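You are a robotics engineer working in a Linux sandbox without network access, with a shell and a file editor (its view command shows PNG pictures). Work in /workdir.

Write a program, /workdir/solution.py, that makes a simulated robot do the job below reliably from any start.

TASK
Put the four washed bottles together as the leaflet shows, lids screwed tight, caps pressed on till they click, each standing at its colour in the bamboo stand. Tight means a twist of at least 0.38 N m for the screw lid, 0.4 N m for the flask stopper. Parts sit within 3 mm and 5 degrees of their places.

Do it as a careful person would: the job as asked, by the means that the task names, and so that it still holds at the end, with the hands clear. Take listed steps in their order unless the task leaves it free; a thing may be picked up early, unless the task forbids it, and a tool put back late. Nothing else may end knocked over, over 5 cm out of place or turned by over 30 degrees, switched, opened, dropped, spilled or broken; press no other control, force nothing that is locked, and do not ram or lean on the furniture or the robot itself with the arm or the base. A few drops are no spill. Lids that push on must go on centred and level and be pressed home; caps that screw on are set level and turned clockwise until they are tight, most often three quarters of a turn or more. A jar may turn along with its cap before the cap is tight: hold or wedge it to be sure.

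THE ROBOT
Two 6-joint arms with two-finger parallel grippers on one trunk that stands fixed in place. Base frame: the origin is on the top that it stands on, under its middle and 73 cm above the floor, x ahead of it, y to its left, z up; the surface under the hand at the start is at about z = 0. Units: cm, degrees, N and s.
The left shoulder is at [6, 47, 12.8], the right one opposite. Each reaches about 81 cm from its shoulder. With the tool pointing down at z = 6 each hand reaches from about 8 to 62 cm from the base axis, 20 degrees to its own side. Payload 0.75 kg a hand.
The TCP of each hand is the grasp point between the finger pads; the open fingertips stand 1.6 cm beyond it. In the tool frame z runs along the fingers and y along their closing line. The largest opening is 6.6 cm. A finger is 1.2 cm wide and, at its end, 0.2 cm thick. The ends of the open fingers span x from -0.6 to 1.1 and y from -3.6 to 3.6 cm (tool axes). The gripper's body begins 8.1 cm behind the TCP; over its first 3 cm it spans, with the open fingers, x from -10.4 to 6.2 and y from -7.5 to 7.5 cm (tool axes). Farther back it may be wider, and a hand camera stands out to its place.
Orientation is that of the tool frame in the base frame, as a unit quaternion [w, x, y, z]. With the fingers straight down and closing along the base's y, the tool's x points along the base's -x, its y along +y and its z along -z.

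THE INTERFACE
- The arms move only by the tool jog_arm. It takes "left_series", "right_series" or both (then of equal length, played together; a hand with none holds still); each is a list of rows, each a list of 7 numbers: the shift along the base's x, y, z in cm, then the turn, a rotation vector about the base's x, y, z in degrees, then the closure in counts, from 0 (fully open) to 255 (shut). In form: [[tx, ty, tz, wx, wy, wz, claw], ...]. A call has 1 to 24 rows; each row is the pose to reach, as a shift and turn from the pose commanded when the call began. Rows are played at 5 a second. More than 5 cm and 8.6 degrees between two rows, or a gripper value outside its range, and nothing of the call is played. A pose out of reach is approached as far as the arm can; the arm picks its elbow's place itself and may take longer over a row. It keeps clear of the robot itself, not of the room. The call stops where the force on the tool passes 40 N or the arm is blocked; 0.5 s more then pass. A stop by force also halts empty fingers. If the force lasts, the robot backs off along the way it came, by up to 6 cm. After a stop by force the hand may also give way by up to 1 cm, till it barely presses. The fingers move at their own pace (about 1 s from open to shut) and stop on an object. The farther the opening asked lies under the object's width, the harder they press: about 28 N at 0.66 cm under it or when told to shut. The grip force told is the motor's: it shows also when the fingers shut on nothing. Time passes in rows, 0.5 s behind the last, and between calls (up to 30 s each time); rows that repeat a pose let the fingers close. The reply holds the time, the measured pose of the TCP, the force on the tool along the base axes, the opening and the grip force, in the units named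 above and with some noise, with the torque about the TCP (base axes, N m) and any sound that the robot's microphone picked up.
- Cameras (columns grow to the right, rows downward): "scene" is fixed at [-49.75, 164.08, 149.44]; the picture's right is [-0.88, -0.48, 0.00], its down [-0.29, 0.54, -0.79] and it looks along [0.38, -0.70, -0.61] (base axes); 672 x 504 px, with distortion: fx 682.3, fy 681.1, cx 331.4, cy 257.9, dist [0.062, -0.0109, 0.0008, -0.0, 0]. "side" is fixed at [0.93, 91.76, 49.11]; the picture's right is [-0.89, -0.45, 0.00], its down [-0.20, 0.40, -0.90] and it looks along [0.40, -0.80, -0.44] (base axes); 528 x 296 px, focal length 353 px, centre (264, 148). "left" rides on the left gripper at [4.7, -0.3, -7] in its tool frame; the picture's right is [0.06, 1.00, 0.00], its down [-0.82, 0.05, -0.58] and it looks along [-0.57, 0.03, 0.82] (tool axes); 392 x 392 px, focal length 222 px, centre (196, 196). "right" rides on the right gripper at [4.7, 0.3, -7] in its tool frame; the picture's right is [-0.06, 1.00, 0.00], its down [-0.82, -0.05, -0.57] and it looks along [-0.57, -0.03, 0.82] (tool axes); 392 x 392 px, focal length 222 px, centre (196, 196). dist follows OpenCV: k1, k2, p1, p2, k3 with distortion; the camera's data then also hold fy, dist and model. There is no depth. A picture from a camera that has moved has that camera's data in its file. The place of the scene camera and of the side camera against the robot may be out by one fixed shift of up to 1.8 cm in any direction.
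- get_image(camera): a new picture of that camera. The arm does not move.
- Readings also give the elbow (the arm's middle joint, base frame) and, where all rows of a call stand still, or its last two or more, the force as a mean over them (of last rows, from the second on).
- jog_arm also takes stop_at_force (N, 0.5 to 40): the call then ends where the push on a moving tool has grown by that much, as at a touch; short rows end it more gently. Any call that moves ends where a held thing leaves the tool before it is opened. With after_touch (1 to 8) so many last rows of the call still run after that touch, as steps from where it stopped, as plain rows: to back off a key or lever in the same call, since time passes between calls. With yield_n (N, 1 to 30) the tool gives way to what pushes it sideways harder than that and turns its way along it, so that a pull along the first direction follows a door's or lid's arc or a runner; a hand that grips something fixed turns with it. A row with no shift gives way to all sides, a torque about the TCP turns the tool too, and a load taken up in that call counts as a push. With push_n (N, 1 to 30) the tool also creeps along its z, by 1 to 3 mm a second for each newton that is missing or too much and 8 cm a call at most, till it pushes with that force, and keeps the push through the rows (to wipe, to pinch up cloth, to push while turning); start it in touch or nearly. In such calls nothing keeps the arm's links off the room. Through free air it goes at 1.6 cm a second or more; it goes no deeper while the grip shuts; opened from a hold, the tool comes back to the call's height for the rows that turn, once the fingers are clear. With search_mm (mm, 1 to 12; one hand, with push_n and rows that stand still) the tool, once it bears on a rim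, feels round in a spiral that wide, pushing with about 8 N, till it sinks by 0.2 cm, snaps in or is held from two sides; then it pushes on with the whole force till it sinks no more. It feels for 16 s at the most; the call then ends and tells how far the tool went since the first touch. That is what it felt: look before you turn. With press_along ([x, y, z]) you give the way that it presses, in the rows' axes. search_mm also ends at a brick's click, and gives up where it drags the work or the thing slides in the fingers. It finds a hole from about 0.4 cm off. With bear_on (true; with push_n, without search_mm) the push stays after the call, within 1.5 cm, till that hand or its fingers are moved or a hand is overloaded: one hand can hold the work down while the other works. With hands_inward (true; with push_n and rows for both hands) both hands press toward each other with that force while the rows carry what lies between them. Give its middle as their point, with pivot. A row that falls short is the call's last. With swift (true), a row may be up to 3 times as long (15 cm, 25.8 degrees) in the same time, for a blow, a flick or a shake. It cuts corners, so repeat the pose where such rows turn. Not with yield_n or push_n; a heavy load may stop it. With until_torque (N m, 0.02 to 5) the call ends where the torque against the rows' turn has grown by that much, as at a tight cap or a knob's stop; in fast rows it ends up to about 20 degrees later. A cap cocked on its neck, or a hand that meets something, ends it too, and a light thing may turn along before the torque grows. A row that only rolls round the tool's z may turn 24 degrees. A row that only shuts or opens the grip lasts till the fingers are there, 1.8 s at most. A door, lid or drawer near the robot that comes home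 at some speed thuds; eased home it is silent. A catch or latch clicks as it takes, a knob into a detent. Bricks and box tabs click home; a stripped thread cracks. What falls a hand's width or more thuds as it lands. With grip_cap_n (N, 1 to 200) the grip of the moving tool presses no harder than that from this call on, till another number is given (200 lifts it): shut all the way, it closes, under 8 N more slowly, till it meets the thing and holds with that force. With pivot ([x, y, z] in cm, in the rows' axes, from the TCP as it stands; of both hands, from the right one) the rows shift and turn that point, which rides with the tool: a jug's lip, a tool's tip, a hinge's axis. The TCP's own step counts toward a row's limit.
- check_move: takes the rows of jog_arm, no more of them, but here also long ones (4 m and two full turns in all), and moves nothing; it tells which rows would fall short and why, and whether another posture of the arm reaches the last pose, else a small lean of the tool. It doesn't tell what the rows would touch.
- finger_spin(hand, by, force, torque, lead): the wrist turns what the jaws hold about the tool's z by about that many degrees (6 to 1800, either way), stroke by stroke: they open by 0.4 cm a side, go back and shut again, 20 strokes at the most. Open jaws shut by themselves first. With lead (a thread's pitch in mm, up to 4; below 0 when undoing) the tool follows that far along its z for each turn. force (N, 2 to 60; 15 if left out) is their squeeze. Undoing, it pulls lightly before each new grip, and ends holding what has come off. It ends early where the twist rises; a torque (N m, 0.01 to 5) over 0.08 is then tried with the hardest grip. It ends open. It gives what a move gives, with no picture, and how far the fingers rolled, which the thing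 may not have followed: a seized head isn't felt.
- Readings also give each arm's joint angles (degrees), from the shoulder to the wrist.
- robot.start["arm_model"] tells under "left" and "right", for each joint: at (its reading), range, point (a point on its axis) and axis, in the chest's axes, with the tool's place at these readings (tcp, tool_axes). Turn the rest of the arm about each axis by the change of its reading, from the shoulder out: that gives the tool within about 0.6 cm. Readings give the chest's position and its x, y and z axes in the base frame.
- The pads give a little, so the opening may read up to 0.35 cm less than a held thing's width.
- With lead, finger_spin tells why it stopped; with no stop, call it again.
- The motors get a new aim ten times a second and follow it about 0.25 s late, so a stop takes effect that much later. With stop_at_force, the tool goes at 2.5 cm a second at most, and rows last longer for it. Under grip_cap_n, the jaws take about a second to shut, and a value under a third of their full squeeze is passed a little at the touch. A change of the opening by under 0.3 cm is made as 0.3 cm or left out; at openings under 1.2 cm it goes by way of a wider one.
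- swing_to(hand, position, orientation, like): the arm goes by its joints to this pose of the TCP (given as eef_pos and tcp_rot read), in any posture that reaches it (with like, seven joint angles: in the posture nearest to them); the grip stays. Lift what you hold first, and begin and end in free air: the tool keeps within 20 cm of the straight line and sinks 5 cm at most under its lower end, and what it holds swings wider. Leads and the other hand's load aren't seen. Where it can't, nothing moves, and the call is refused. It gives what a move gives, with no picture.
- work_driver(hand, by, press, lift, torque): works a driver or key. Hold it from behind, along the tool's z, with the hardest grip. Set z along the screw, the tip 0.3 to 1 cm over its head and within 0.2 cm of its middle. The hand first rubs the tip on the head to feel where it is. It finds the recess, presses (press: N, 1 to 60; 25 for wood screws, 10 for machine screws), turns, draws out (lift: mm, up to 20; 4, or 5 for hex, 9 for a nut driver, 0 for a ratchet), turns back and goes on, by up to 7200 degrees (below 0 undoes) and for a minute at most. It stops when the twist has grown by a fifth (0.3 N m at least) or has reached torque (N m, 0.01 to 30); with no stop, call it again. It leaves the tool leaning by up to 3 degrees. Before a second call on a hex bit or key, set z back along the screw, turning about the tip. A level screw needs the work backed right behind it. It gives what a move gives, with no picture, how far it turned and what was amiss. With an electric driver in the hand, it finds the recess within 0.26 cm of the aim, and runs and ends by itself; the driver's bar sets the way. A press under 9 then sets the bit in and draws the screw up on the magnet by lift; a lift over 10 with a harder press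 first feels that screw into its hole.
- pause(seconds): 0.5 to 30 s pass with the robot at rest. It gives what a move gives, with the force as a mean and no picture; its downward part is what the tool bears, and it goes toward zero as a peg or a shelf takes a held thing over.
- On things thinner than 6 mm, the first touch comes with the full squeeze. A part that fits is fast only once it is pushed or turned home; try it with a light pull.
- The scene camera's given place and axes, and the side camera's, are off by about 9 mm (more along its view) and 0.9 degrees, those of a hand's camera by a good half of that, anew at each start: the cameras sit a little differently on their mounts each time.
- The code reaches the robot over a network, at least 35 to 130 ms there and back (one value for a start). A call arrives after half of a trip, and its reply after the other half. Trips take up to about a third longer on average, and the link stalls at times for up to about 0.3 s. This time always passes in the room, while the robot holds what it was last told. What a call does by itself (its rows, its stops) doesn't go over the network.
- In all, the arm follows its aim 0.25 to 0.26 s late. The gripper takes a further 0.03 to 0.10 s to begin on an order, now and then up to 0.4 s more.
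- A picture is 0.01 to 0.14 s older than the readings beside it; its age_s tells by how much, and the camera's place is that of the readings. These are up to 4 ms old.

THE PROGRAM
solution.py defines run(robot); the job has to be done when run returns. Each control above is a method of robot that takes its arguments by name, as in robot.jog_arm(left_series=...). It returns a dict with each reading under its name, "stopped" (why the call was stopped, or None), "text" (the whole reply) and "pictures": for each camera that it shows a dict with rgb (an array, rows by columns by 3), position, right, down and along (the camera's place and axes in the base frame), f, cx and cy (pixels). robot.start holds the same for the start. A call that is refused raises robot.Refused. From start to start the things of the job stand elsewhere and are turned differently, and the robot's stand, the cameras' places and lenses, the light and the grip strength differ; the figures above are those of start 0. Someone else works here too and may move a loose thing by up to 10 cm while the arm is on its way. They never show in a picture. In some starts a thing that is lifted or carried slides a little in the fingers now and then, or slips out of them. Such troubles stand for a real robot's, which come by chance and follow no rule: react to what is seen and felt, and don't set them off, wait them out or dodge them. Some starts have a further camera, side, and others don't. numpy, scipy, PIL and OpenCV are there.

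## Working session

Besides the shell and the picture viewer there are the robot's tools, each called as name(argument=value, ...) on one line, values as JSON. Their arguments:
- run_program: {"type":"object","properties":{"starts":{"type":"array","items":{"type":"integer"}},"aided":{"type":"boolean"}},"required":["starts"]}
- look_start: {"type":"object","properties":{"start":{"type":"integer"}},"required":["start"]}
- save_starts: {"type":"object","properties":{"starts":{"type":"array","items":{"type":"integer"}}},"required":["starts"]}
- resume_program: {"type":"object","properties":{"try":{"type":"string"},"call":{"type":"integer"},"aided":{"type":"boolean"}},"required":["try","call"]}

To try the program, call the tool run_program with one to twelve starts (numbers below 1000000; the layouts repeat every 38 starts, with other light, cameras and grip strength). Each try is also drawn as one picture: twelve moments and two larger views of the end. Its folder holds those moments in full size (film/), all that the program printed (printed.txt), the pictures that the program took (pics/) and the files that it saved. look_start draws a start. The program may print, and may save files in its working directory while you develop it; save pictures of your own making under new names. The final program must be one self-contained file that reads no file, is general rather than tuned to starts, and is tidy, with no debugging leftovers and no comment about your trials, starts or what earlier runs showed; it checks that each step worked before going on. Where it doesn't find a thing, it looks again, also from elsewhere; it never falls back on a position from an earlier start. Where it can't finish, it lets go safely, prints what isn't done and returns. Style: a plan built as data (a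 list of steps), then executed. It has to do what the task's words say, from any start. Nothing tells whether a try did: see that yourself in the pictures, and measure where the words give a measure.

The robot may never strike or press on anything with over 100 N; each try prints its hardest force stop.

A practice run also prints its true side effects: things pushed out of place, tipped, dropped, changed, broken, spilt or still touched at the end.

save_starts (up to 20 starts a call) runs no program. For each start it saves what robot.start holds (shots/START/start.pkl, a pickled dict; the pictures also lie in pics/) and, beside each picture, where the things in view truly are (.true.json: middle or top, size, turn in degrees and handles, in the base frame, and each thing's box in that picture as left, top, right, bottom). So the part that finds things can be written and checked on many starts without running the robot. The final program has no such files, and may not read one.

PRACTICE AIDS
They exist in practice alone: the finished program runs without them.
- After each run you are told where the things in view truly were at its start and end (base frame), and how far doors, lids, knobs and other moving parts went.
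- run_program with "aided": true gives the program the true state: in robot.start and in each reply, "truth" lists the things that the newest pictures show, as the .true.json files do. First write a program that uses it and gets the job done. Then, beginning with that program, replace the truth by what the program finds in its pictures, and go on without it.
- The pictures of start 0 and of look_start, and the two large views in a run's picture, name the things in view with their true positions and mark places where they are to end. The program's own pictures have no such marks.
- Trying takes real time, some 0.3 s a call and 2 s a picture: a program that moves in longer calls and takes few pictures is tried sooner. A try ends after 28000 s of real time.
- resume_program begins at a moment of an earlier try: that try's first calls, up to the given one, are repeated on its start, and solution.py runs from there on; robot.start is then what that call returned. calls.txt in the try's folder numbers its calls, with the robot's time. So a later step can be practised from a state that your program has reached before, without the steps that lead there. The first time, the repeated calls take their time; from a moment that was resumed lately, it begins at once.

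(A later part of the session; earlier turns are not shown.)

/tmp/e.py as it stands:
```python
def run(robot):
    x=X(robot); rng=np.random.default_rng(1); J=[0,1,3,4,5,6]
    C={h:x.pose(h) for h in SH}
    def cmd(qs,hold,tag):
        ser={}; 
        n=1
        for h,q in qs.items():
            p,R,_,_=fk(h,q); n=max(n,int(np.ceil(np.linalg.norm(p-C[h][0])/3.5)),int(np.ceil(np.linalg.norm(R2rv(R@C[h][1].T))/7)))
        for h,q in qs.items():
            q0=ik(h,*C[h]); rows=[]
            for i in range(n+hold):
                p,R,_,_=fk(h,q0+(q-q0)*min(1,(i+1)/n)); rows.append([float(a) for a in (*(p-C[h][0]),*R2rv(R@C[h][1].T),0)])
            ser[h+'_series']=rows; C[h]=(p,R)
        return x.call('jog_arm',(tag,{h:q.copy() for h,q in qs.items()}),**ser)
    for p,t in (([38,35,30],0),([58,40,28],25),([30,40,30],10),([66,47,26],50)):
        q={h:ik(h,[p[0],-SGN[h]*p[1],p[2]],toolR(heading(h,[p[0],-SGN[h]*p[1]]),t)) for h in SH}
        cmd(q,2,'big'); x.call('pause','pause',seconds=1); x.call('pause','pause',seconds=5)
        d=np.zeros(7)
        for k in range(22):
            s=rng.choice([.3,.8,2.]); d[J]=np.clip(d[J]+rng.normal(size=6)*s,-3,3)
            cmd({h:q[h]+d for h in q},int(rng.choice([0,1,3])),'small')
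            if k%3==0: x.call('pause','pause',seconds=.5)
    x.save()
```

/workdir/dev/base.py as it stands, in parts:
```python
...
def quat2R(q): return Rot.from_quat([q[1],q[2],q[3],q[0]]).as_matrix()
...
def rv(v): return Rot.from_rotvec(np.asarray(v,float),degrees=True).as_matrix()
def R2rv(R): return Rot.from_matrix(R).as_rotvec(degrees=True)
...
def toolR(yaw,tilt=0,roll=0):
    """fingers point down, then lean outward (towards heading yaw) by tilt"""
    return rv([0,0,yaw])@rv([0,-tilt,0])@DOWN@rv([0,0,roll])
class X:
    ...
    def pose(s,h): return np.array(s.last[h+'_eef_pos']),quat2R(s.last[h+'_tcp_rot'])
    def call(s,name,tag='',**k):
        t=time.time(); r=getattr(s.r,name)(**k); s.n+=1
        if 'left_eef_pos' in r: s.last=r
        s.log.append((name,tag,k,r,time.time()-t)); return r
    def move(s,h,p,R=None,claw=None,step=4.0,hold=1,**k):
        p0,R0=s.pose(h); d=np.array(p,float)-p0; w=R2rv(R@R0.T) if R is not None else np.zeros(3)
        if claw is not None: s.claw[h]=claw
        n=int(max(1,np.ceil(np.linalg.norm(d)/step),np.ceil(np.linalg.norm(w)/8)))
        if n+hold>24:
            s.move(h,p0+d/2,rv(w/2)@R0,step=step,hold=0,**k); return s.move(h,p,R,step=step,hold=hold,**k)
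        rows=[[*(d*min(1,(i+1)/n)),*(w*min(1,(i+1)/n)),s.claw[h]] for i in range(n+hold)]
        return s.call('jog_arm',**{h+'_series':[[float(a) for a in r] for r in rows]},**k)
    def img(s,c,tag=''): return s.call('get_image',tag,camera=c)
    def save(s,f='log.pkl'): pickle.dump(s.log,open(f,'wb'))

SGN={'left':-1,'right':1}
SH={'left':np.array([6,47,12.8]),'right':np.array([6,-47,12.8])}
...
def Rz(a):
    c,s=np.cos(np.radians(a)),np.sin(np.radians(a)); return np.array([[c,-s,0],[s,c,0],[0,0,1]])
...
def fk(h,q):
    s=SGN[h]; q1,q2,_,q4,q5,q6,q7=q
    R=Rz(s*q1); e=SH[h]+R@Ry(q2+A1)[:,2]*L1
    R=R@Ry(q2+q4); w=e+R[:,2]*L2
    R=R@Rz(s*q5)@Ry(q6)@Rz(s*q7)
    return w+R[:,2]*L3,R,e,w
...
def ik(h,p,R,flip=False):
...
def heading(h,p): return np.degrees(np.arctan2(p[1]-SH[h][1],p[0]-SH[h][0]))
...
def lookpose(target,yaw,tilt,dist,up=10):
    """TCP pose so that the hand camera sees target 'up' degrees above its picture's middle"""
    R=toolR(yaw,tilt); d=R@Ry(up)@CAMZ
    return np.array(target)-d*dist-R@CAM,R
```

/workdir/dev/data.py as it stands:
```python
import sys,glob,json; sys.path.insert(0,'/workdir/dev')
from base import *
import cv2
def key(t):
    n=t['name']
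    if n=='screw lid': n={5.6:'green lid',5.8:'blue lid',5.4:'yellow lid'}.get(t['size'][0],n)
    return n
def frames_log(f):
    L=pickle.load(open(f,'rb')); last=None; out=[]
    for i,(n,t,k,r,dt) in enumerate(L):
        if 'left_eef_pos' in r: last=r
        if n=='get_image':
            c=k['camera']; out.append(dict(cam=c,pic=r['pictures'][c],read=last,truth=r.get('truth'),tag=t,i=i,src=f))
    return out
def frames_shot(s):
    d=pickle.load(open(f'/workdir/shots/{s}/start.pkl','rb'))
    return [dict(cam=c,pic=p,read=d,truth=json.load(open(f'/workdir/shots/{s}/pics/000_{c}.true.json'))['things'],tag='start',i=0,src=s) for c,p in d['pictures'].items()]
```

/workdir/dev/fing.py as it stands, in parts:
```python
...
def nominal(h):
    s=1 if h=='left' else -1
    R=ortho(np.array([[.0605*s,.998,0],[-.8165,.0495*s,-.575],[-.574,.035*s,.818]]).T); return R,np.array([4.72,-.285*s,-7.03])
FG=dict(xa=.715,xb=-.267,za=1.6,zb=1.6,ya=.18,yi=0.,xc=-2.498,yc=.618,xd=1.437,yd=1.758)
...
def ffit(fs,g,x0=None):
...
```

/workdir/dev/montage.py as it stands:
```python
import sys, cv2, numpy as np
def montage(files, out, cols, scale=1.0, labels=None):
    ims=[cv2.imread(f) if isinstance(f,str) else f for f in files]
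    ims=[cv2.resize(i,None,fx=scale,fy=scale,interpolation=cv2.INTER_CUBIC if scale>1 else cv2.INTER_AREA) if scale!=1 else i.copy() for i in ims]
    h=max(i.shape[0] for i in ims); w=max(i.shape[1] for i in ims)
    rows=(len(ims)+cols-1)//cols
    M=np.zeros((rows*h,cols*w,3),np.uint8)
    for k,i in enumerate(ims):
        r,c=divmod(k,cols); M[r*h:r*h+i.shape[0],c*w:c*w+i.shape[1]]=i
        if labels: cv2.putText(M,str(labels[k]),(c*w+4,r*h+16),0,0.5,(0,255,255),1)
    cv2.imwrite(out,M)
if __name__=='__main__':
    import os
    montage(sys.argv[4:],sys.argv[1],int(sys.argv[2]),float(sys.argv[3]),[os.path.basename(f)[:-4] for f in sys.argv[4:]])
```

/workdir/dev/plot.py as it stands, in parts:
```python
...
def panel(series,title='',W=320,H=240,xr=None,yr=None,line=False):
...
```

View /workdir/view/a.png

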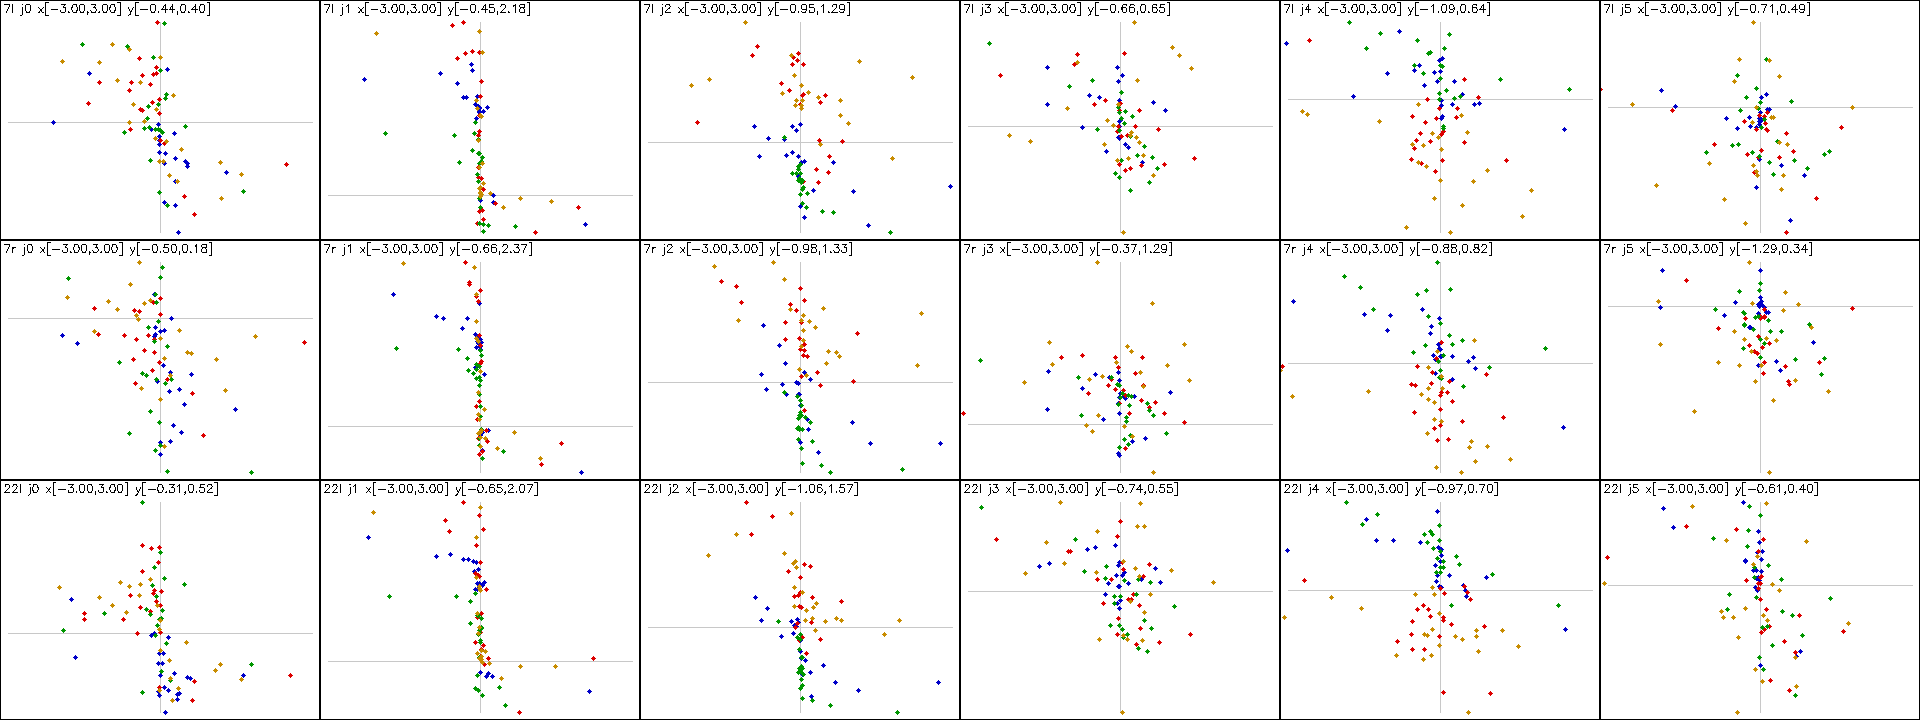

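```bash
cd /workdir; cat >> dev/base.py <<'E'
JJ=[0,1,3,4,5,6]
def jac(h,q):
    p,R,_,_=fk(h,q); M=np.zeros((6,6))
    for k,j in enumerate(JJ):
        q2=np.array(q,float); q2[j]+=.01; p2,R2,_,_=fk(h,q2); M[:3,k]=(p2-p)/.01; M[3:,k]=R2rv(R2@R.T)/.01
    return M
def jtorque(h,r):
    M=jac(h,r[h+'_joint angles']); return (M[:3].T@r[h+'_contact_force'])*(180/np.pi)/100+M[3:].T@r[h+'_torque']
E
python3 - <<'E'
import sys; sys.path.insert(0,'/workdir/dev')
from base import *; from plot import *; from montage import *
np.set_printoptions(precision=2,suppress=True,linewidth=190,floatmode='fixed',sign=' ')
J=[0,1,3,4,5,6]; ims=[]
for s,h in ((7,'left'),(22,'right')):
    L=pickle.load(open(f'/workdir/runs/006_start{s}/log.pkl','rb')); rows=[]; g=-1; qp=None; pd=[]
    for n,t,k,r,dt in L:
        q=(ik(h,r[h+'_eef_pos'],quat2R(r[h+'_tcp_rot']))[J]+np.array(r[h+'_joint angles'])[J])/2
        if n=='jog_arm':
            qc=t[1][h][J]
            if t[0]=='big': g+=1
            else: rows.append((g,q-qp,q-qc,jtorque(h,r)))
        qp=q
    for j in range(6):
        ims.append(panel([([a[2][j] for a in rows if a[0]==g],[a[3][j] for a in rows if a[0]==g]) for g in range(4)],f'{s}{h[0]} tq(e) j{j}'))
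    for j in range(6):
        ims.append(panel([([a[1][j] for a in rows if a[0]==g],[a[3][j] for a in rows if a[0]==g]) for g in range(4)],f'{s}{h[0]} tq(dq) j{j}',xr=(-3,3)))
montage(ims,'/workdir/view/a.png',6)
print(L[5][3]['text'])
E
```

```text
t: 11.8
left_eef_pos: [37.9, 34.37, 30.4]
left_tcp_rot: [0.003, 0.187, 0.982, -0.008]
left_contact_force: [-5.1, 1.4, -4.4]
left_torque: [0.02, -0.06, 0.03]
left_gripper_width: 6.59
left_finger_force: 0.1
left_joint angles: [21.1, -1.6, 0.0, 77.3, 0.8, 103.9, -0.3]
left_elbow: [10.7, 45.19, 43.0]
right_eef_pos: [37.89, -34.38, 30.38]
right_tcp_rot: [0.002, -0.19, 0.982, 0.008]
right_contact_force: [-4.9, -2.4, -4.4]
right_torque: [-0.02, -0.1, 0.02]
right_gripper_width: 6.59
right_finger_force: 0.0
right_joint angles: [21.1, -1.7, 0.0, 77.5, 0.9, 103.9, -0.6]
right_elbow: [10.7, -45.21, 42.99]
left joints allow a turn about the tool's z of: [170.0, -170.0]
right joints allow a turn about the tool's z of: [170.0, -170.0]
chest position: [-0.0, 0.0, 12.79]
chest axes: [[1.0, 0.0, 0.0], [0.0, 1.0, 0.0], [0.0, 0.0, 1.0]]
```

View /workdir/view/a.png

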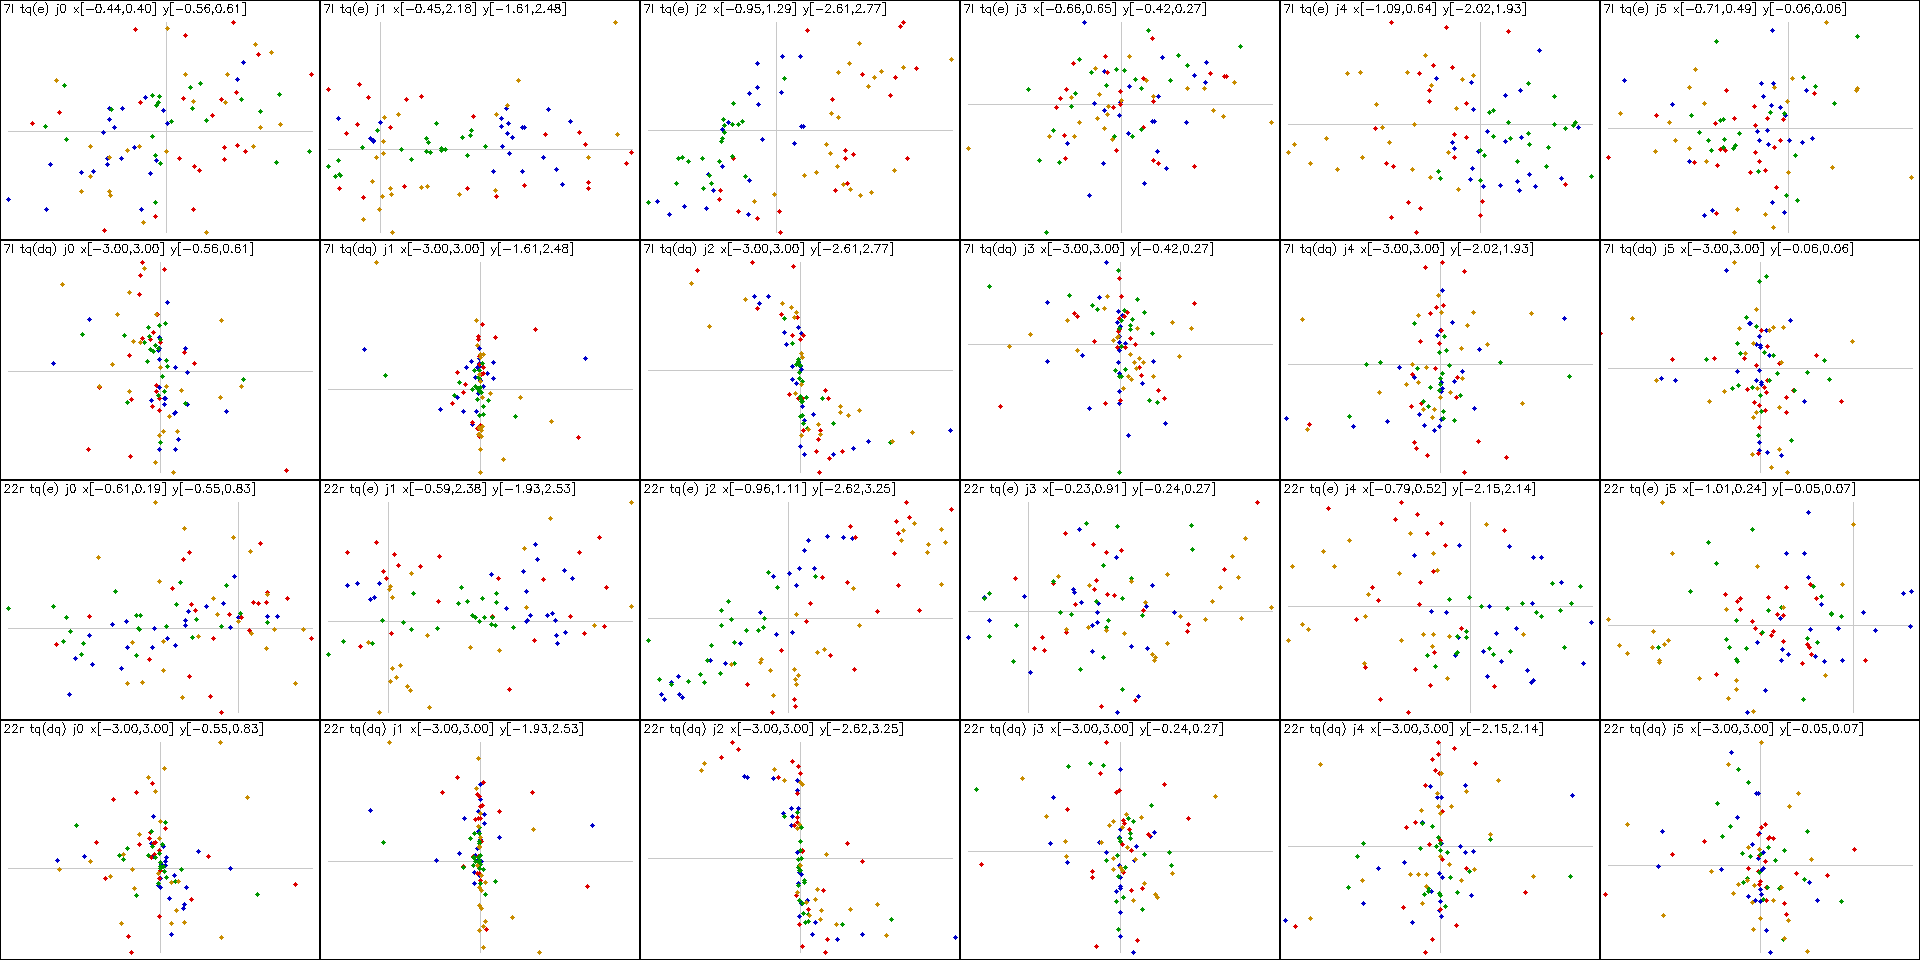

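```bash
cd /workdir; python3 - <<'E'
s=open('/tmp/e.py').read()
a=s.index("    for p,t in (([38")
s=s[:a]+'''    for p,t in (([40,40,26],0),([60,40,28],30)):
        q={h:ik(h,[p[0],-SGN[h]*p[1],p[2]],toolR(heading(h,[p[0],-SGN[h]*p[1]]),t)) for h in SH}
        cmd(q,2,'big')
        ramp=np.r_[np.arange(0,1,.1),np.arange(1,-1,-.1),np.arange(-1,1.01,.1)]
        for v in ramp:
            cmd({'left':q['left']+v*np.array([1,2,0,1.5,1,1,1]),'right':q['right']+v*np.array([1,2,0,-1.5,1,-1,1])},1,'small')
    x.save()
'''
open('/tmp/e.py','w').write(s)
E
cat dev/base.py /tmp/e.py > solution.py
```

```text
(no output)
```

run_program(starts=[7], aided=true)

```text
start 7: the program ran to its end; ended at 102 s after 104 calls; force stops 0; side effects: bottle set leaflet is still touched; picture: runs/007_start7/film.png
truly, at the start (base frame, cm): bamboo bottle stand middle [37.3, -16.5, 1.7], turned -96.0 degrees; infuser bottle middle [49.0, 18.2, 8.0], turned 151.0 degrees; fruit basket middle [24.3, -53.6, 4.9], turned -67.0 degrees; pip sieve middle [23.0, 7.3, 1.3], turned -91.0 degrees; mixer bottle middle [44.2, -48.9, 7.5], turned -31.0 degrees; wire mixing ball middle [24.5, -9.1, 1.8], turned -33.0 degrees; strainer middle [13.9, -29.4, 1.3], turned 177.0 degrees; tea flask middle [58.2, 15.4, 8.3], turned 21.0 degrees; tea basket middle [12.9, 23.2, 3.6], turned 56.0 degrees; filter bottle middle [53.9, -44.5, 8.5], turned -97.0 degrees; filter holder middle [66.4, 19.8, 4.1], turned 109.0 degrees; carbon filter middle [40.6, -62.1, 2.6], turned -96.0 degrees; screw lid middle [34.4, -46.0, 2.3], turned -109.0 degrees; spout cap middle [35.2, 12.3, 1.0], turned -116.0 degrees; screw lid middle [32.6, 20.2, 2.2], turned -21.0 degrees; spout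 cap middle [24.4, -29.2, 1.0], turned 8.0 degrees
truly, at the end (base frame, cm): bamboo bottle stand middle [37.3, -16.5, 1.7], turned -96.0 degrees; infuser bottle middle [49.0, 18.2, 8.0], turned 151.0 degrees; fruit basket middle [24.3, -53.6, 4.9], turned -67.0 degrees; pip sieve middle [23.0, 7.3, 1.3], turned -91.0 degrees; mixer bottle middle [44.2, -48.9, 7.5], turned -31.0 degrees; wire mixing ball middle [24.5, -9.1, 1.8], turned -33.0 degrees; strainer middle [13.9, -29.4, 1.3], turned 177.0 degrees; tea flask middle [58.2, 15.4, 8.3], turned 21.0 degrees; tea basket middle [12.9, 23.2, 3.6], turned 56.0 degrees; filter bottle middle [53.9, -44.5, 8.5], turned -97.0 degrees; filter holder middle [66.4, 19.8, 4.1], turned 109.0 degrees; carbon filter middle [40.6, -62.1, 2.6], turned -96.0 degrees; screw lid middle [34.4, -46.0, 2.3], turned -109.0 degrees; spout cap middle [35.2, 12.3, 1.0], turned -116.0 degrees; screw lid middle [32.6, 20.2, 2.2], turned -21.0 degrees; spout cap middle [24.4, -29.2, 1.0], turned 8.0 degrees
```

```bash
cd /workdir; python3 - <<'E'
import sys,glob; sys.path.insert(0,'/workdir/dev')
from base import *; from plot import *; from montage import *
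np.set_printoptions(precision=2,suppress=True,linewidth=190,floatmode='fixed',sign=' ')
J=[0,1,3,4,5,6]; ims=[]
L=pickle.load(open(sorted(glob.glob('/workdir/runs/*'))[-1]+'/log.pkl','rb'))
for h in ('left','right'):
    rows=[]; g=-1; qp=None; pd=[]
    for n,t,k,r,dt in L:
        q=(ik(h,r[h+'_eef_pos'],quat2R(r[h+'_tcp_rot']))[J]+np.array(r[h+'_joint angles'])[J])/2
        qc=t[1][h][J]
        if t[0]=='big': g+=1; q0=qc
        else: rows.append((g,qc-q0,q-q0,jtorque(h,r),np.r_[r[h+'_contact_force'],r[h+'_torque']]))
    for j in range(6):
        ims.append(panel([([a[1][j] for a in rows if a[0]==g],[a[2][j] for a in rows if a[0]==g]) for g in range(2)],f'{h[0]} q(cmd) j{j}',line=True))
    for j in range(6):
        ims.append(panel([([a[1][j] for a in rows if a[0]==g],[a[4][j] for a in rows if a[0]==g]) for g in range(2)],f'{h[0]} F{j}(cmd)',line=True))
montage(ims,'/workdir/view/a.png',6)
E
```

```text
(no output)
```

View /workdir/view/a.png

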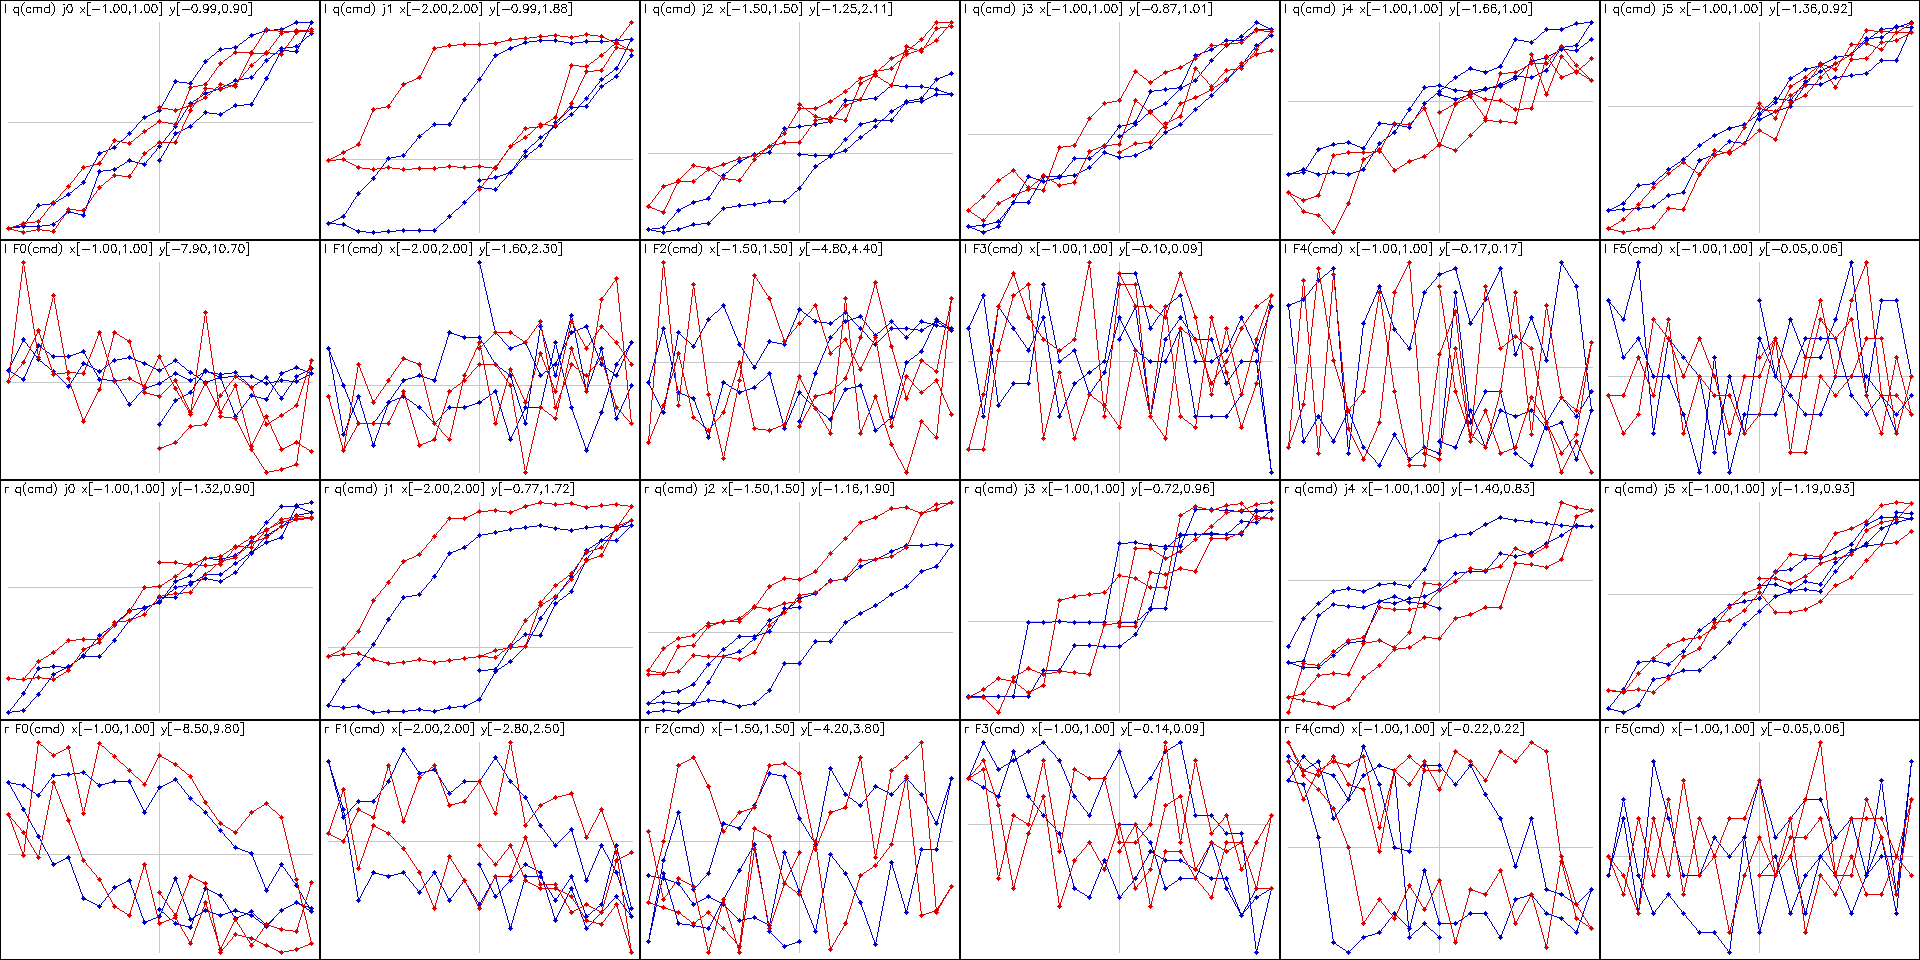

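```bash
cd /workdir; cat > dev/cal2.py <<'E'
import sys; sys.path.insert(0,'/workdir/dev')
from fitk import *
from fing import ffit,FG,nominal
out=pickle.load(open('/workdir/dev/cal1.pkl','rb')); C={}
for (s,h),D in out.items():
    fs=[f for f in frames_log(f'/workdir/runs/005_start{s}/log.pkl') if f['cam']==h and f['tag']=='cal'][:6]
    m,_,e=ffit(fs,FG); R0,t0=nominal(h)
    def mod(x,q):
        q=q.copy(); q[J]+=x[:6]; p,R,_,_=fk(h,q); B=rv([x[6],x[7],0]); p=B@(p-SH[h])+SH[h]+x[8:11]; return p,B@R
    def res(x):
        o=[]
        for d in D:
            p0,Rt,_,_=fk(h,d['q']); ct=Rt.T@(d['tn']-p0); cR=Rt.T@d['Rn']
            p,R=mod(x,d['q']); o.append(np.r_[R2rv(d['R']@(R@rv(x[11:14])@cR).T),2*(d['t']-p-R@(ct+x[14:17]))])
        return np.r_[np.concatenate(o),x[:6]*.02,x[6:8]*.3,x[8:11]*.3,(x[11:14]-m[:3])*2,(x[14:17]-m[3:])*10]
    r=least_squares(res,np.zeros(17),loss='soft_l1',f_scale=.2); print(s,h,'finger',m,round(e,2),'\n  ',r.x,np.sqrt((r.fun[:6*len(D)].reshape(-1,6)**2).mean(0)))
    C[s,h]=r.x
pickle.dump(C,open('/workdir/dev/cal2.pkl','wb'))
E
python3 dev/cal2.py
cat > dev/harness.py <<'E'
class H(X):
    def __init__(s,robot,start):
        X.__init__(s,robot); C=pickle.load(open('/workdir/dev/cal2.pkl','rb')); s.C={h:C[start,h] for h in SH}
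        for h in SH:
            if s.last[h+'_gripper_width']<6.4 and s.last[h+'_finger_force']>3: s.claw[h]=255
    def q(s,h):
        q=np.array(s.last[h+'_joint angles']); p,R=s.pose(h); 
        for _ in range(2):
            p0,R0,_,_=fk(h,q); M=jac(h,q); A=np.vstack([M[:3]/.015,M[3:]/.08,np.eye(6)/.05]); b=np.r_[(p-p0)/.015,R2rv(R@R0.T)/.08,(np.array(s.last[h+'_joint angles'])-q)[JJ]/.05]
            q[JJ]+=np.linalg.lstsq(A,b,rcond=None)[0]
        return q
    def tfk(s,h,q):
        x=s.C[h]; q=np.array(q,float); q[JJ]+=x[:6]; p,R,_,_=fk(h,q); B=rv([x[6],x[7],0]); return B@(p-SH[h])+SH[h]+x[8:11],B@R
    def tik(s,h,p,R,flip=None):
        x=s.C[h]; B=rv([x[6],x[7],0]); q=ik(h,B.T@(np.array(p)-SH[h]-x[8:11])+SH[h],B.T@R,s.last[h+'_joint angles'][5]<0 if flip is None else flip)
        q[JJ]-=x[:6]; return q
    def true(s,h): return s.tfk(h,s.q(h))
    def go(s,h,p,R=None,claw=None,tol=None,**k):
        R=s.true(h)[1] if R is None else R; q=s.tik(h,p,R); pr,Rr,_,_=fk(h,q)
        r=s.move(h,pr,Rr,claw,**k)
        if r['stopped']: print('STOP',r['stopped'])
        for i in range(12 if tol else 0):
            p1,R1=s.pose(h)
            if np.linalg.norm(p1-pr)<tol and np.linalg.norm(R2rv(Rr@R1.T))<tol*6: break
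            r=s.move(h,pr,Rr,hold=0)
        if tol: print('go',np.round(p,1),i,np.round(s.pose(h)[0]-pr,2))
        return r
    def goj(s,h,p,R,flip=None,zmin=0):
        q0=s.q(h); q=s.tik(h,p,R,flip); n=int(max(1,np.abs(q-q0).max()/25))
        for i in range(1,n+1):
            pm,Rm,_,_=fk(h,q0+(q-q0)*i/n); pm[2]=max(pm[2],zmin); r=s.move(h,pm,Rm,hold=0)
            if r['stopped']: print('STOP',r['stopped'])
    def grip(s,h,claw,**k):
        s.claw[h]=claw; r=s.call('jog_arm',**{h+'_series':[[0,0,0,0,0,0,claw]]*2},**k); print('grip',r[h+'_gripper_width'],r[h+'_finger_force']); return r
    def thing(s,name,near=None):
        T=[t for t in s.last['truth'] if name in t['name']+str(t['size'][0])]
        if near is not None: T.sort(key=lambda t:np.linalg.norm(np.array(t['centre'][:2])-near[:2]))
        return T[0]
    def tell(s,h,*names):
        r=s.last; extra=[l for l in r['text'].split('\n') if not l.startswith(('left_','right_','t:','chest','left joints','right joints'))]
        print(' t',r['t'],'tcp',np.round(s.true(h)[0],2),'F',r[h+'_contact_force'],'M',r[h+'_torque'],'w',r[h+'_gripper_width'],r[h+'_finger_force'],r['stopped'] or '',*extra)
        for n in names:
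            t=s.thing(*n) if isinstance(n,tuple) else s.thing(n); print('     ',t['name'],t['centre'],'yaw',t['yaw'],'tilt',t['tilt'],t['foot_top_z'])
    def rel(s,h,d,w=(0,0,0),n=1,hold=0,**k):
        return s.call('jog_arm',**{h+'_series':[[float(a) for a in (*(np.array(d)*min(1,(i+1)/n)),*(np.array(w)*min(1,(i+1)/n)),s.claw[h])] for i in range(n+hold)]},**k)
    def hole(s,i):
        t=s.thing('stand'); return np.array([*t['centre'][:2],0])+Rz(t['yaw'])@[(i-1.5)*9,.31,0]
E
cat > /tmp/e.py <<'E'
def run(robot):
    x=H(robot,2); h='right'
    try:
        x.go('left',[30,25,30],toolR(-30,0))
        b=np.array(x.thing('mixer')['centre']); b[2]=0; R=toolR(heading(h,b),35)
        x.go(h,b+[-6,-2,28],R); x.img(h)
        x.go(h,b+[0,0,19],R,tol=.15); x.img(h)
        g=b+[0,0,13.9]-R@[.22,0,.9]
        x.go(h,g,R,tol=.15); x.img(h); x.tell(h,'mixer')
        x.grip(h,255); x.tell(h,'mixer'); x.img(h)
        x.go(h,g+[0,0,8],R); x.tell(h,'mixer'); x.img(h)
        ho=x.hole(1); x.go(h,[32,-30,25],toolR(40,35)); x.go(h,[26,-12,22],toolR(60,35)); R=toolR(heading(h,ho),35)
        g=ho+[0,0,13.9+4.5]-R@[.22,0,.9]; x.go(h,g+[0,0,1],R); x.go(h,g,R,tol=.1); x.tell(h,'mixer'); print(ho); x.img(h)
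        p,Rl=lookpose(ho+[0,0,7],-45,35,24,5); x.go('left',p,Rl); x.img('left')
        for i in range(8):
            x.rel(h,[0,0,-.6]); x.tell(h,'mixer','stand')
        x.img('left'); x.grip(h,0); x.tell(h,'mixer'); x.go(h,g+[-4,-7,8],R); x.img('left'); x.go(h,[28,-30,30],toolR(30,0)); x.tell(h,'mixer','stand')
    finally: x.save()
E
cat dev/base.py dev/harness.py /tmp/e.py > solution.py
```

```text
2 left finger [-0.06  0.08  0.28  0.14 -0.57 -0.70] 0.05 
   [-1.14 -0.37  0.13  3.61  1.17 -1.65 -0.34  0.45  0.40  0.28  0.08 -0.01 -0.01  0.29  0.26 -0.58 -0.70] [ 0.14  0.19  0.10  0.18  0.15  0.20]
2 right finger [-0.25 -0.28  0.24 -0.14 -0.73  0.18] 0.06 
   [ 0.28  0.10 -0.19 -1.07  0.14  0.64 -0.22 -0.10 -0.04 -0.06 -0.04 -0.39 -0.28  0.25 -0.07 -0.74  0.17] [ 0.10  0.12  0.04  0.13  0.11  0.12]
12 left finger [-0.47 -0.18 -0.12 -0.60  0.29  0.12] 0.07 
   [-0.21 -0.31  0.94  0.47 -0.67 -0.78  0.24  0.14  0.15  0.04  0.43 -0.25 -0.33 -0.15 -0.45  0.31  0.11] [ 0.14  0.20  0.09  0.25  0.22  0.20]
12 right finger [ 0.11 -0.03 -0.45  0.01  0.44  0.03] 0.07 
   [-0.22 -0.39  0.34  0.13  0.65 -4.29 -0.09  0.20  0.24  0.01  0.14 -0.03 -0.12 -0.44  0.13  0.44  0.02] [ 0.07  0.12  0.07  0.15  0.10  0.10]
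```

run_program(starts=[2], aided=true)

```text
start 2: the program ran to its end; ended at 47 s after 47 calls; force stops 0; side effects: none; picture: runs/008_start2/film.png
truly, at the start (base frame, cm): bamboo bottle stand middle [37.2, 3.9, 1.7], turned -94.0 degrees; infuser bottle middle [67.8, 33.7, 8.0], turned -96.0 degrees; fruit basket middle [59.9, -28.4, 4.9], turned 108.0 degrees; pip sieve middle [25.5, 11.2, 1.3], turned 95.0 degrees; mixer bottle middle [42.1, -36.3, 7.5], turned -22.0 degrees; wire mixing ball middle [20.8, 18.7, 1.8], turned 79.0 degrees; strainer middle [29.5, -34.8, 1.3], turned 176.0 degrees; tea flask middle [20.1, 38.6, 8.3], turned -157.0 degrees; tea basket middle [47.2, 29.3, 3.6], turned -90.0 degrees; filter bottle middle [40.5, -24.2, 8.5], turned -94.0 degrees; filter holder middle [57.4, 33.9, 4.1], turned 173.0 degrees; carbon filter middle [48.2, -16.1, 2.6], turned 34.0 degrees; screw lid middle [31.5, -22.2, 2.3], turned 77.0 degrees; spout cap middle [27.8, 22.3, 1.0], turned -107.0 degrees; screw lid middle [32.8, 33.2, 2.2], turned -87.0 degrees; spout cap middle [20.6, 2.1, 1.0], turned 46.0 degrees
truly, at the end (base frame, cm): bamboo bottle stand middle [37.2, 3.9, 1.7], turned -94.0 degrees; infuser bottle middle [67.8, 33.7, 8.0], turned -96.0 degrees; fruit basket middle [59.9, -28.4, 4.9], turned 108.0 degrees; pip sieve middle [25.5, 11.2, 1.3], turned 95.0 degrees; mixer bottle middle [37.1, 5.7, 9.1], turned 26.0 degrees; wire mixing ball middle [20.8, 18.7, 1.8], turned 79.0 degrees; strainer middle [29.5, -34.8, 1.3], turned 176.0 degrees; tea flask middle [20.1, 38.6, 8.3], turned -157.0 degrees; tea basket middle [47.2, 29.3, 3.6], turned -90.0 degrees; filter bottle middle [40.5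, -24.2, 8.5], turned -94.0 degrees; filter holder middle [57.4, 33.9, 4.1], turned 173.0 degrees; carbon filter middle [48.2, -16.1, 2.6], turned 34.0 degrees; screw lid middle [31.5, -22.2, 2.3], turned 77.0 degrees; spout cap middle [27.8, 22.3, 1.0], turned -107.0 degrees; screw lid middle [32.8, 33.2, 2.2], turned -87.0 degrees; spout cap middle [20.6, 2.1, 1.0], turned 46.0 degrees
3, -0.18, 0.0] w 5.62 28.5 
      mixer bottle [42.1, -36.3, 14.3] yaw -22.0 tilt 2 [6.7, 21.9]
go [37.7  8.1 19.3] 11 [ 0.07 -0.1  -0.18]
 t 31.8 tcp [37.73  7.99 19.08] F [-4.1, -8.5, -3.8] M [0.14, -0.06, 0.01] w 4.85 28.6 
      mixer bottle [37.9, 8.7, 11.2] yaw 26.0 tilt 3 [3.6, 18.9]
[37.82314899  8.36741372  0.        ]
 t 35.0 tcp [37.68  8.05 18.68] F [2.4, 3.1, 0.8] M [-0.17, 0.13, -0.01] w 4.85 27.7 
      mixer bottle [37.9, 8.7, 10.8] yaw 26.0 tilt 2 [3.2, 18.5]
      bamboo bottle stand [37.2, 3.9, 1.7] yaw -94.0 tilt 0 [0.0, 3.4]
 t 35.8 tcp [37.71  8.16 18.65] F [3.3, 5.2, 10.4] M [-0.43, 0.08, -0.04] w 4.85 28.3 
      mixer bottle [37.9, 8.8, 10.8] yaw 26.0 tilt 2 [3.2, 18.5]
      bamboo bottle stand [37.2, 3.9, 1.7] yaw -94.0 tilt 0 [0.0, 3.4]
 t 36.7 tcp [37.73  8.22 18.66] F [2.6, 4.3, 12.2] M [-0.35, 0.12, -0.04] w 4.85 28.8 
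      mixer bottle [37.9, 8.8, 10.8] yaw 26.0 tilt 2 [3.2, 18.5]
      bamboo bottle stand [37.2, 3.9, 1.7] yaw -94.0 tilt 0 [0.0, 3.4]
 t 37.5 tcp [37.69  8.19 18.65] F [2.2, 3.9, 13.8] M [-0.35, 0.03, -0.06] w 4.85 29.1 
      mixer bottle [37.9, 8.8, 10.8] yaw 26.0 tilt 2 [3.2, 18.5]
      bamboo bottle stand [37.2, 3.9, 1.7] yaw -94.0 tilt 0 [0.0, 3.4]
 t 38.4 tcp [37.72  8.28 18.65] F [0.8, 3.7, 15.8] M [-0.36, 0.04, -0.06] w 4.85 29.4 
      mixer bottle [37.9, 8.9, 10.8] yaw 26.0 tilt 2 [3.2, 18.5]
      bamboo bottle stand [37.2, 3.9, 1.7] yaw -94.0 tilt 0 [0.0, 3.4]
 t 39.2 tcp [37.68  8.23 18.63] F [2.7, 3.0, 16.9] M [-0.22, 0.24, 0.09] w 4.85 28.2 
      mixer bottle [37.9, 8.9, 10.8] yaw 26.0 tilt 2 [3.2, 18.5]
      bamboo bottle stand [37.2, 3.9, 1.7] yaw -94.0 tilt 0 [0.0, 3.4]
 t 40.1 tcp [37.69  8.33 18.63] F [1.2, 2.5, 20.8] M [-0.3, 0.18, -0.01] w 4.85 28.7 
      mixer bottle [37.9, 8.9, 10.9] yaw 26.0 tilt 2 [3.2, 18.5]
      bamboo bottle stand [37.2, 3.9, 1.7] yaw -94.0 tilt 0 [0.0, 3.4]
 t 40.9 tcp [37.74  8.41 18.62] F [1.8, 3.0, 22.3] M [-0.31, 0.06, -0.01] w 4.85 28.5 
      mixer bottle [37.9, 9.0, 10.9] yaw 26.0 tilt 1 [3.3, 18.5]
      bamboo bottle stand [37.2, 3.9, 1.7] yaw -94.0 tilt 0 [0.0, 3.4]
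grip 6.55 0.1
 t 42.4 tcp [37.61  8.23 15.32] F [-0.6, 0.3, 1.5] M [0.11, -0.13, -0.02] w 6.55 0.1 
      mixer bottle [37.1, 5.7, 9.1] yaw 26.0 tilt 27 [0.5, 17.6]
 t 46.9 tcp [ 28.16 -30.05  31.61] F [3.3, 2.1, 2.2] M [0.08, -0.16, -0.04] w 6.55 0.1 
      mixer bottle [37.1, 5.7, 9.1] yaw 26.0 tilt 27 [0.5, 17.6]
      bamboo bottle stand [37.2, 3.9, 1.7] yaw -94.0 tilt 0 [0.0, 3.4]
```

```bash
cd /workdir; head -14 runs/008_start2/printed.txt; cat > dev/show.py <<'E'
import sys,glob; sys.path.insert(0,'/workdir/dev')
from data import *; from montage import *
def last(n=-1): return sorted(glob.glob('/workdir/runs/*'),key=lambda p:(int(os.path.basename(p).split('_')[0]),p))[n]
if __name__=='__main__':
    d=sys.argv[1] if len(sys.argv)>1 and sys.argv[1]!='-' else last()
    F=frames_log(d+'/log.pkl'); sel=eval(sys.argv[2]) if len(sys.argv)>2 else range(len(F)); cols=int(sys.argv[3]) if len(sys.argv)>3 else 4; sc=float(sys.argv[4]) if len(sys.argv)>4 else 1
    montage([np.ascontiguousarray((255*(F[i]['pic']['rgb'][::-1,::-1,::-1]/255)**.8).astype(np.uint8)) if F[i]['cam'] in SH else F[i]['pic']['rgb'][...,::-1] for i in sel],'/workdir/view/a.png',cols,sc,[f"{i} {F[i]['cam']} {F[i]['tag']}" for i in sel])
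E
python3 dev/show.py
```

```text
go [ 42.1 -36.3  19. ] 3 [ 0.02  0.01 -0.04]
go [ 41.8 -36.4  14.8] 1 [ 0.02 -0.07  0.01]
 t 10.1 tcp [ 41.81 -36.47  14.77] F [-0.3, 0.0, 2.8] M [-0.06, 0.18, 0.01] w 6.6 0.2 
      mixer bottle [42.1, -36.3, 7.5] yaw -22.0 tilt 0 [0.0, 15.0]
grip 5.62 28.4
 t 12.0 tcp [ 41.86 -36.48  14.64] F [-0.1, -0.2, 3.4] M [-0.09, 0.18, -0.01] w 5.62 28.4 
      mixer bottle [42.1, -36.3, 7.5] yaw -22.0 tilt 0 [0.0, 15.0]
 t 13.8 tcp [ 42.01 -36.47  21.43] F [1.7, -0.7, -4.3] M [0.13, -0.18, 0.0] w 5.62 28.5 
      mixer bottle [42.1, -36.3, 14.3] yaw -22.0 tilt 2 [6.7, 21.9]
go [37.7  8.1 19.3] 11 [ 0.07 -0.1  -0.18]
 t 31.8 tcp [37.73  7.99 19.08] F [-4.1, -8.5, -3.8] M [0.14, -0.06, 0.01] w 4.85 28.6 
      mixer bottle [37.9, 8.7, 11.2] yaw 26.0 tilt 3 [3.6, 18.9]
[37.82314899  8.36741372  0.        ]
 t 35.0 tcp [37.68  8.05 18.68] F [2.4, 3.1, 0.8] M [-0.17, 0.13, -0.01] w 4.85 27.7 
```

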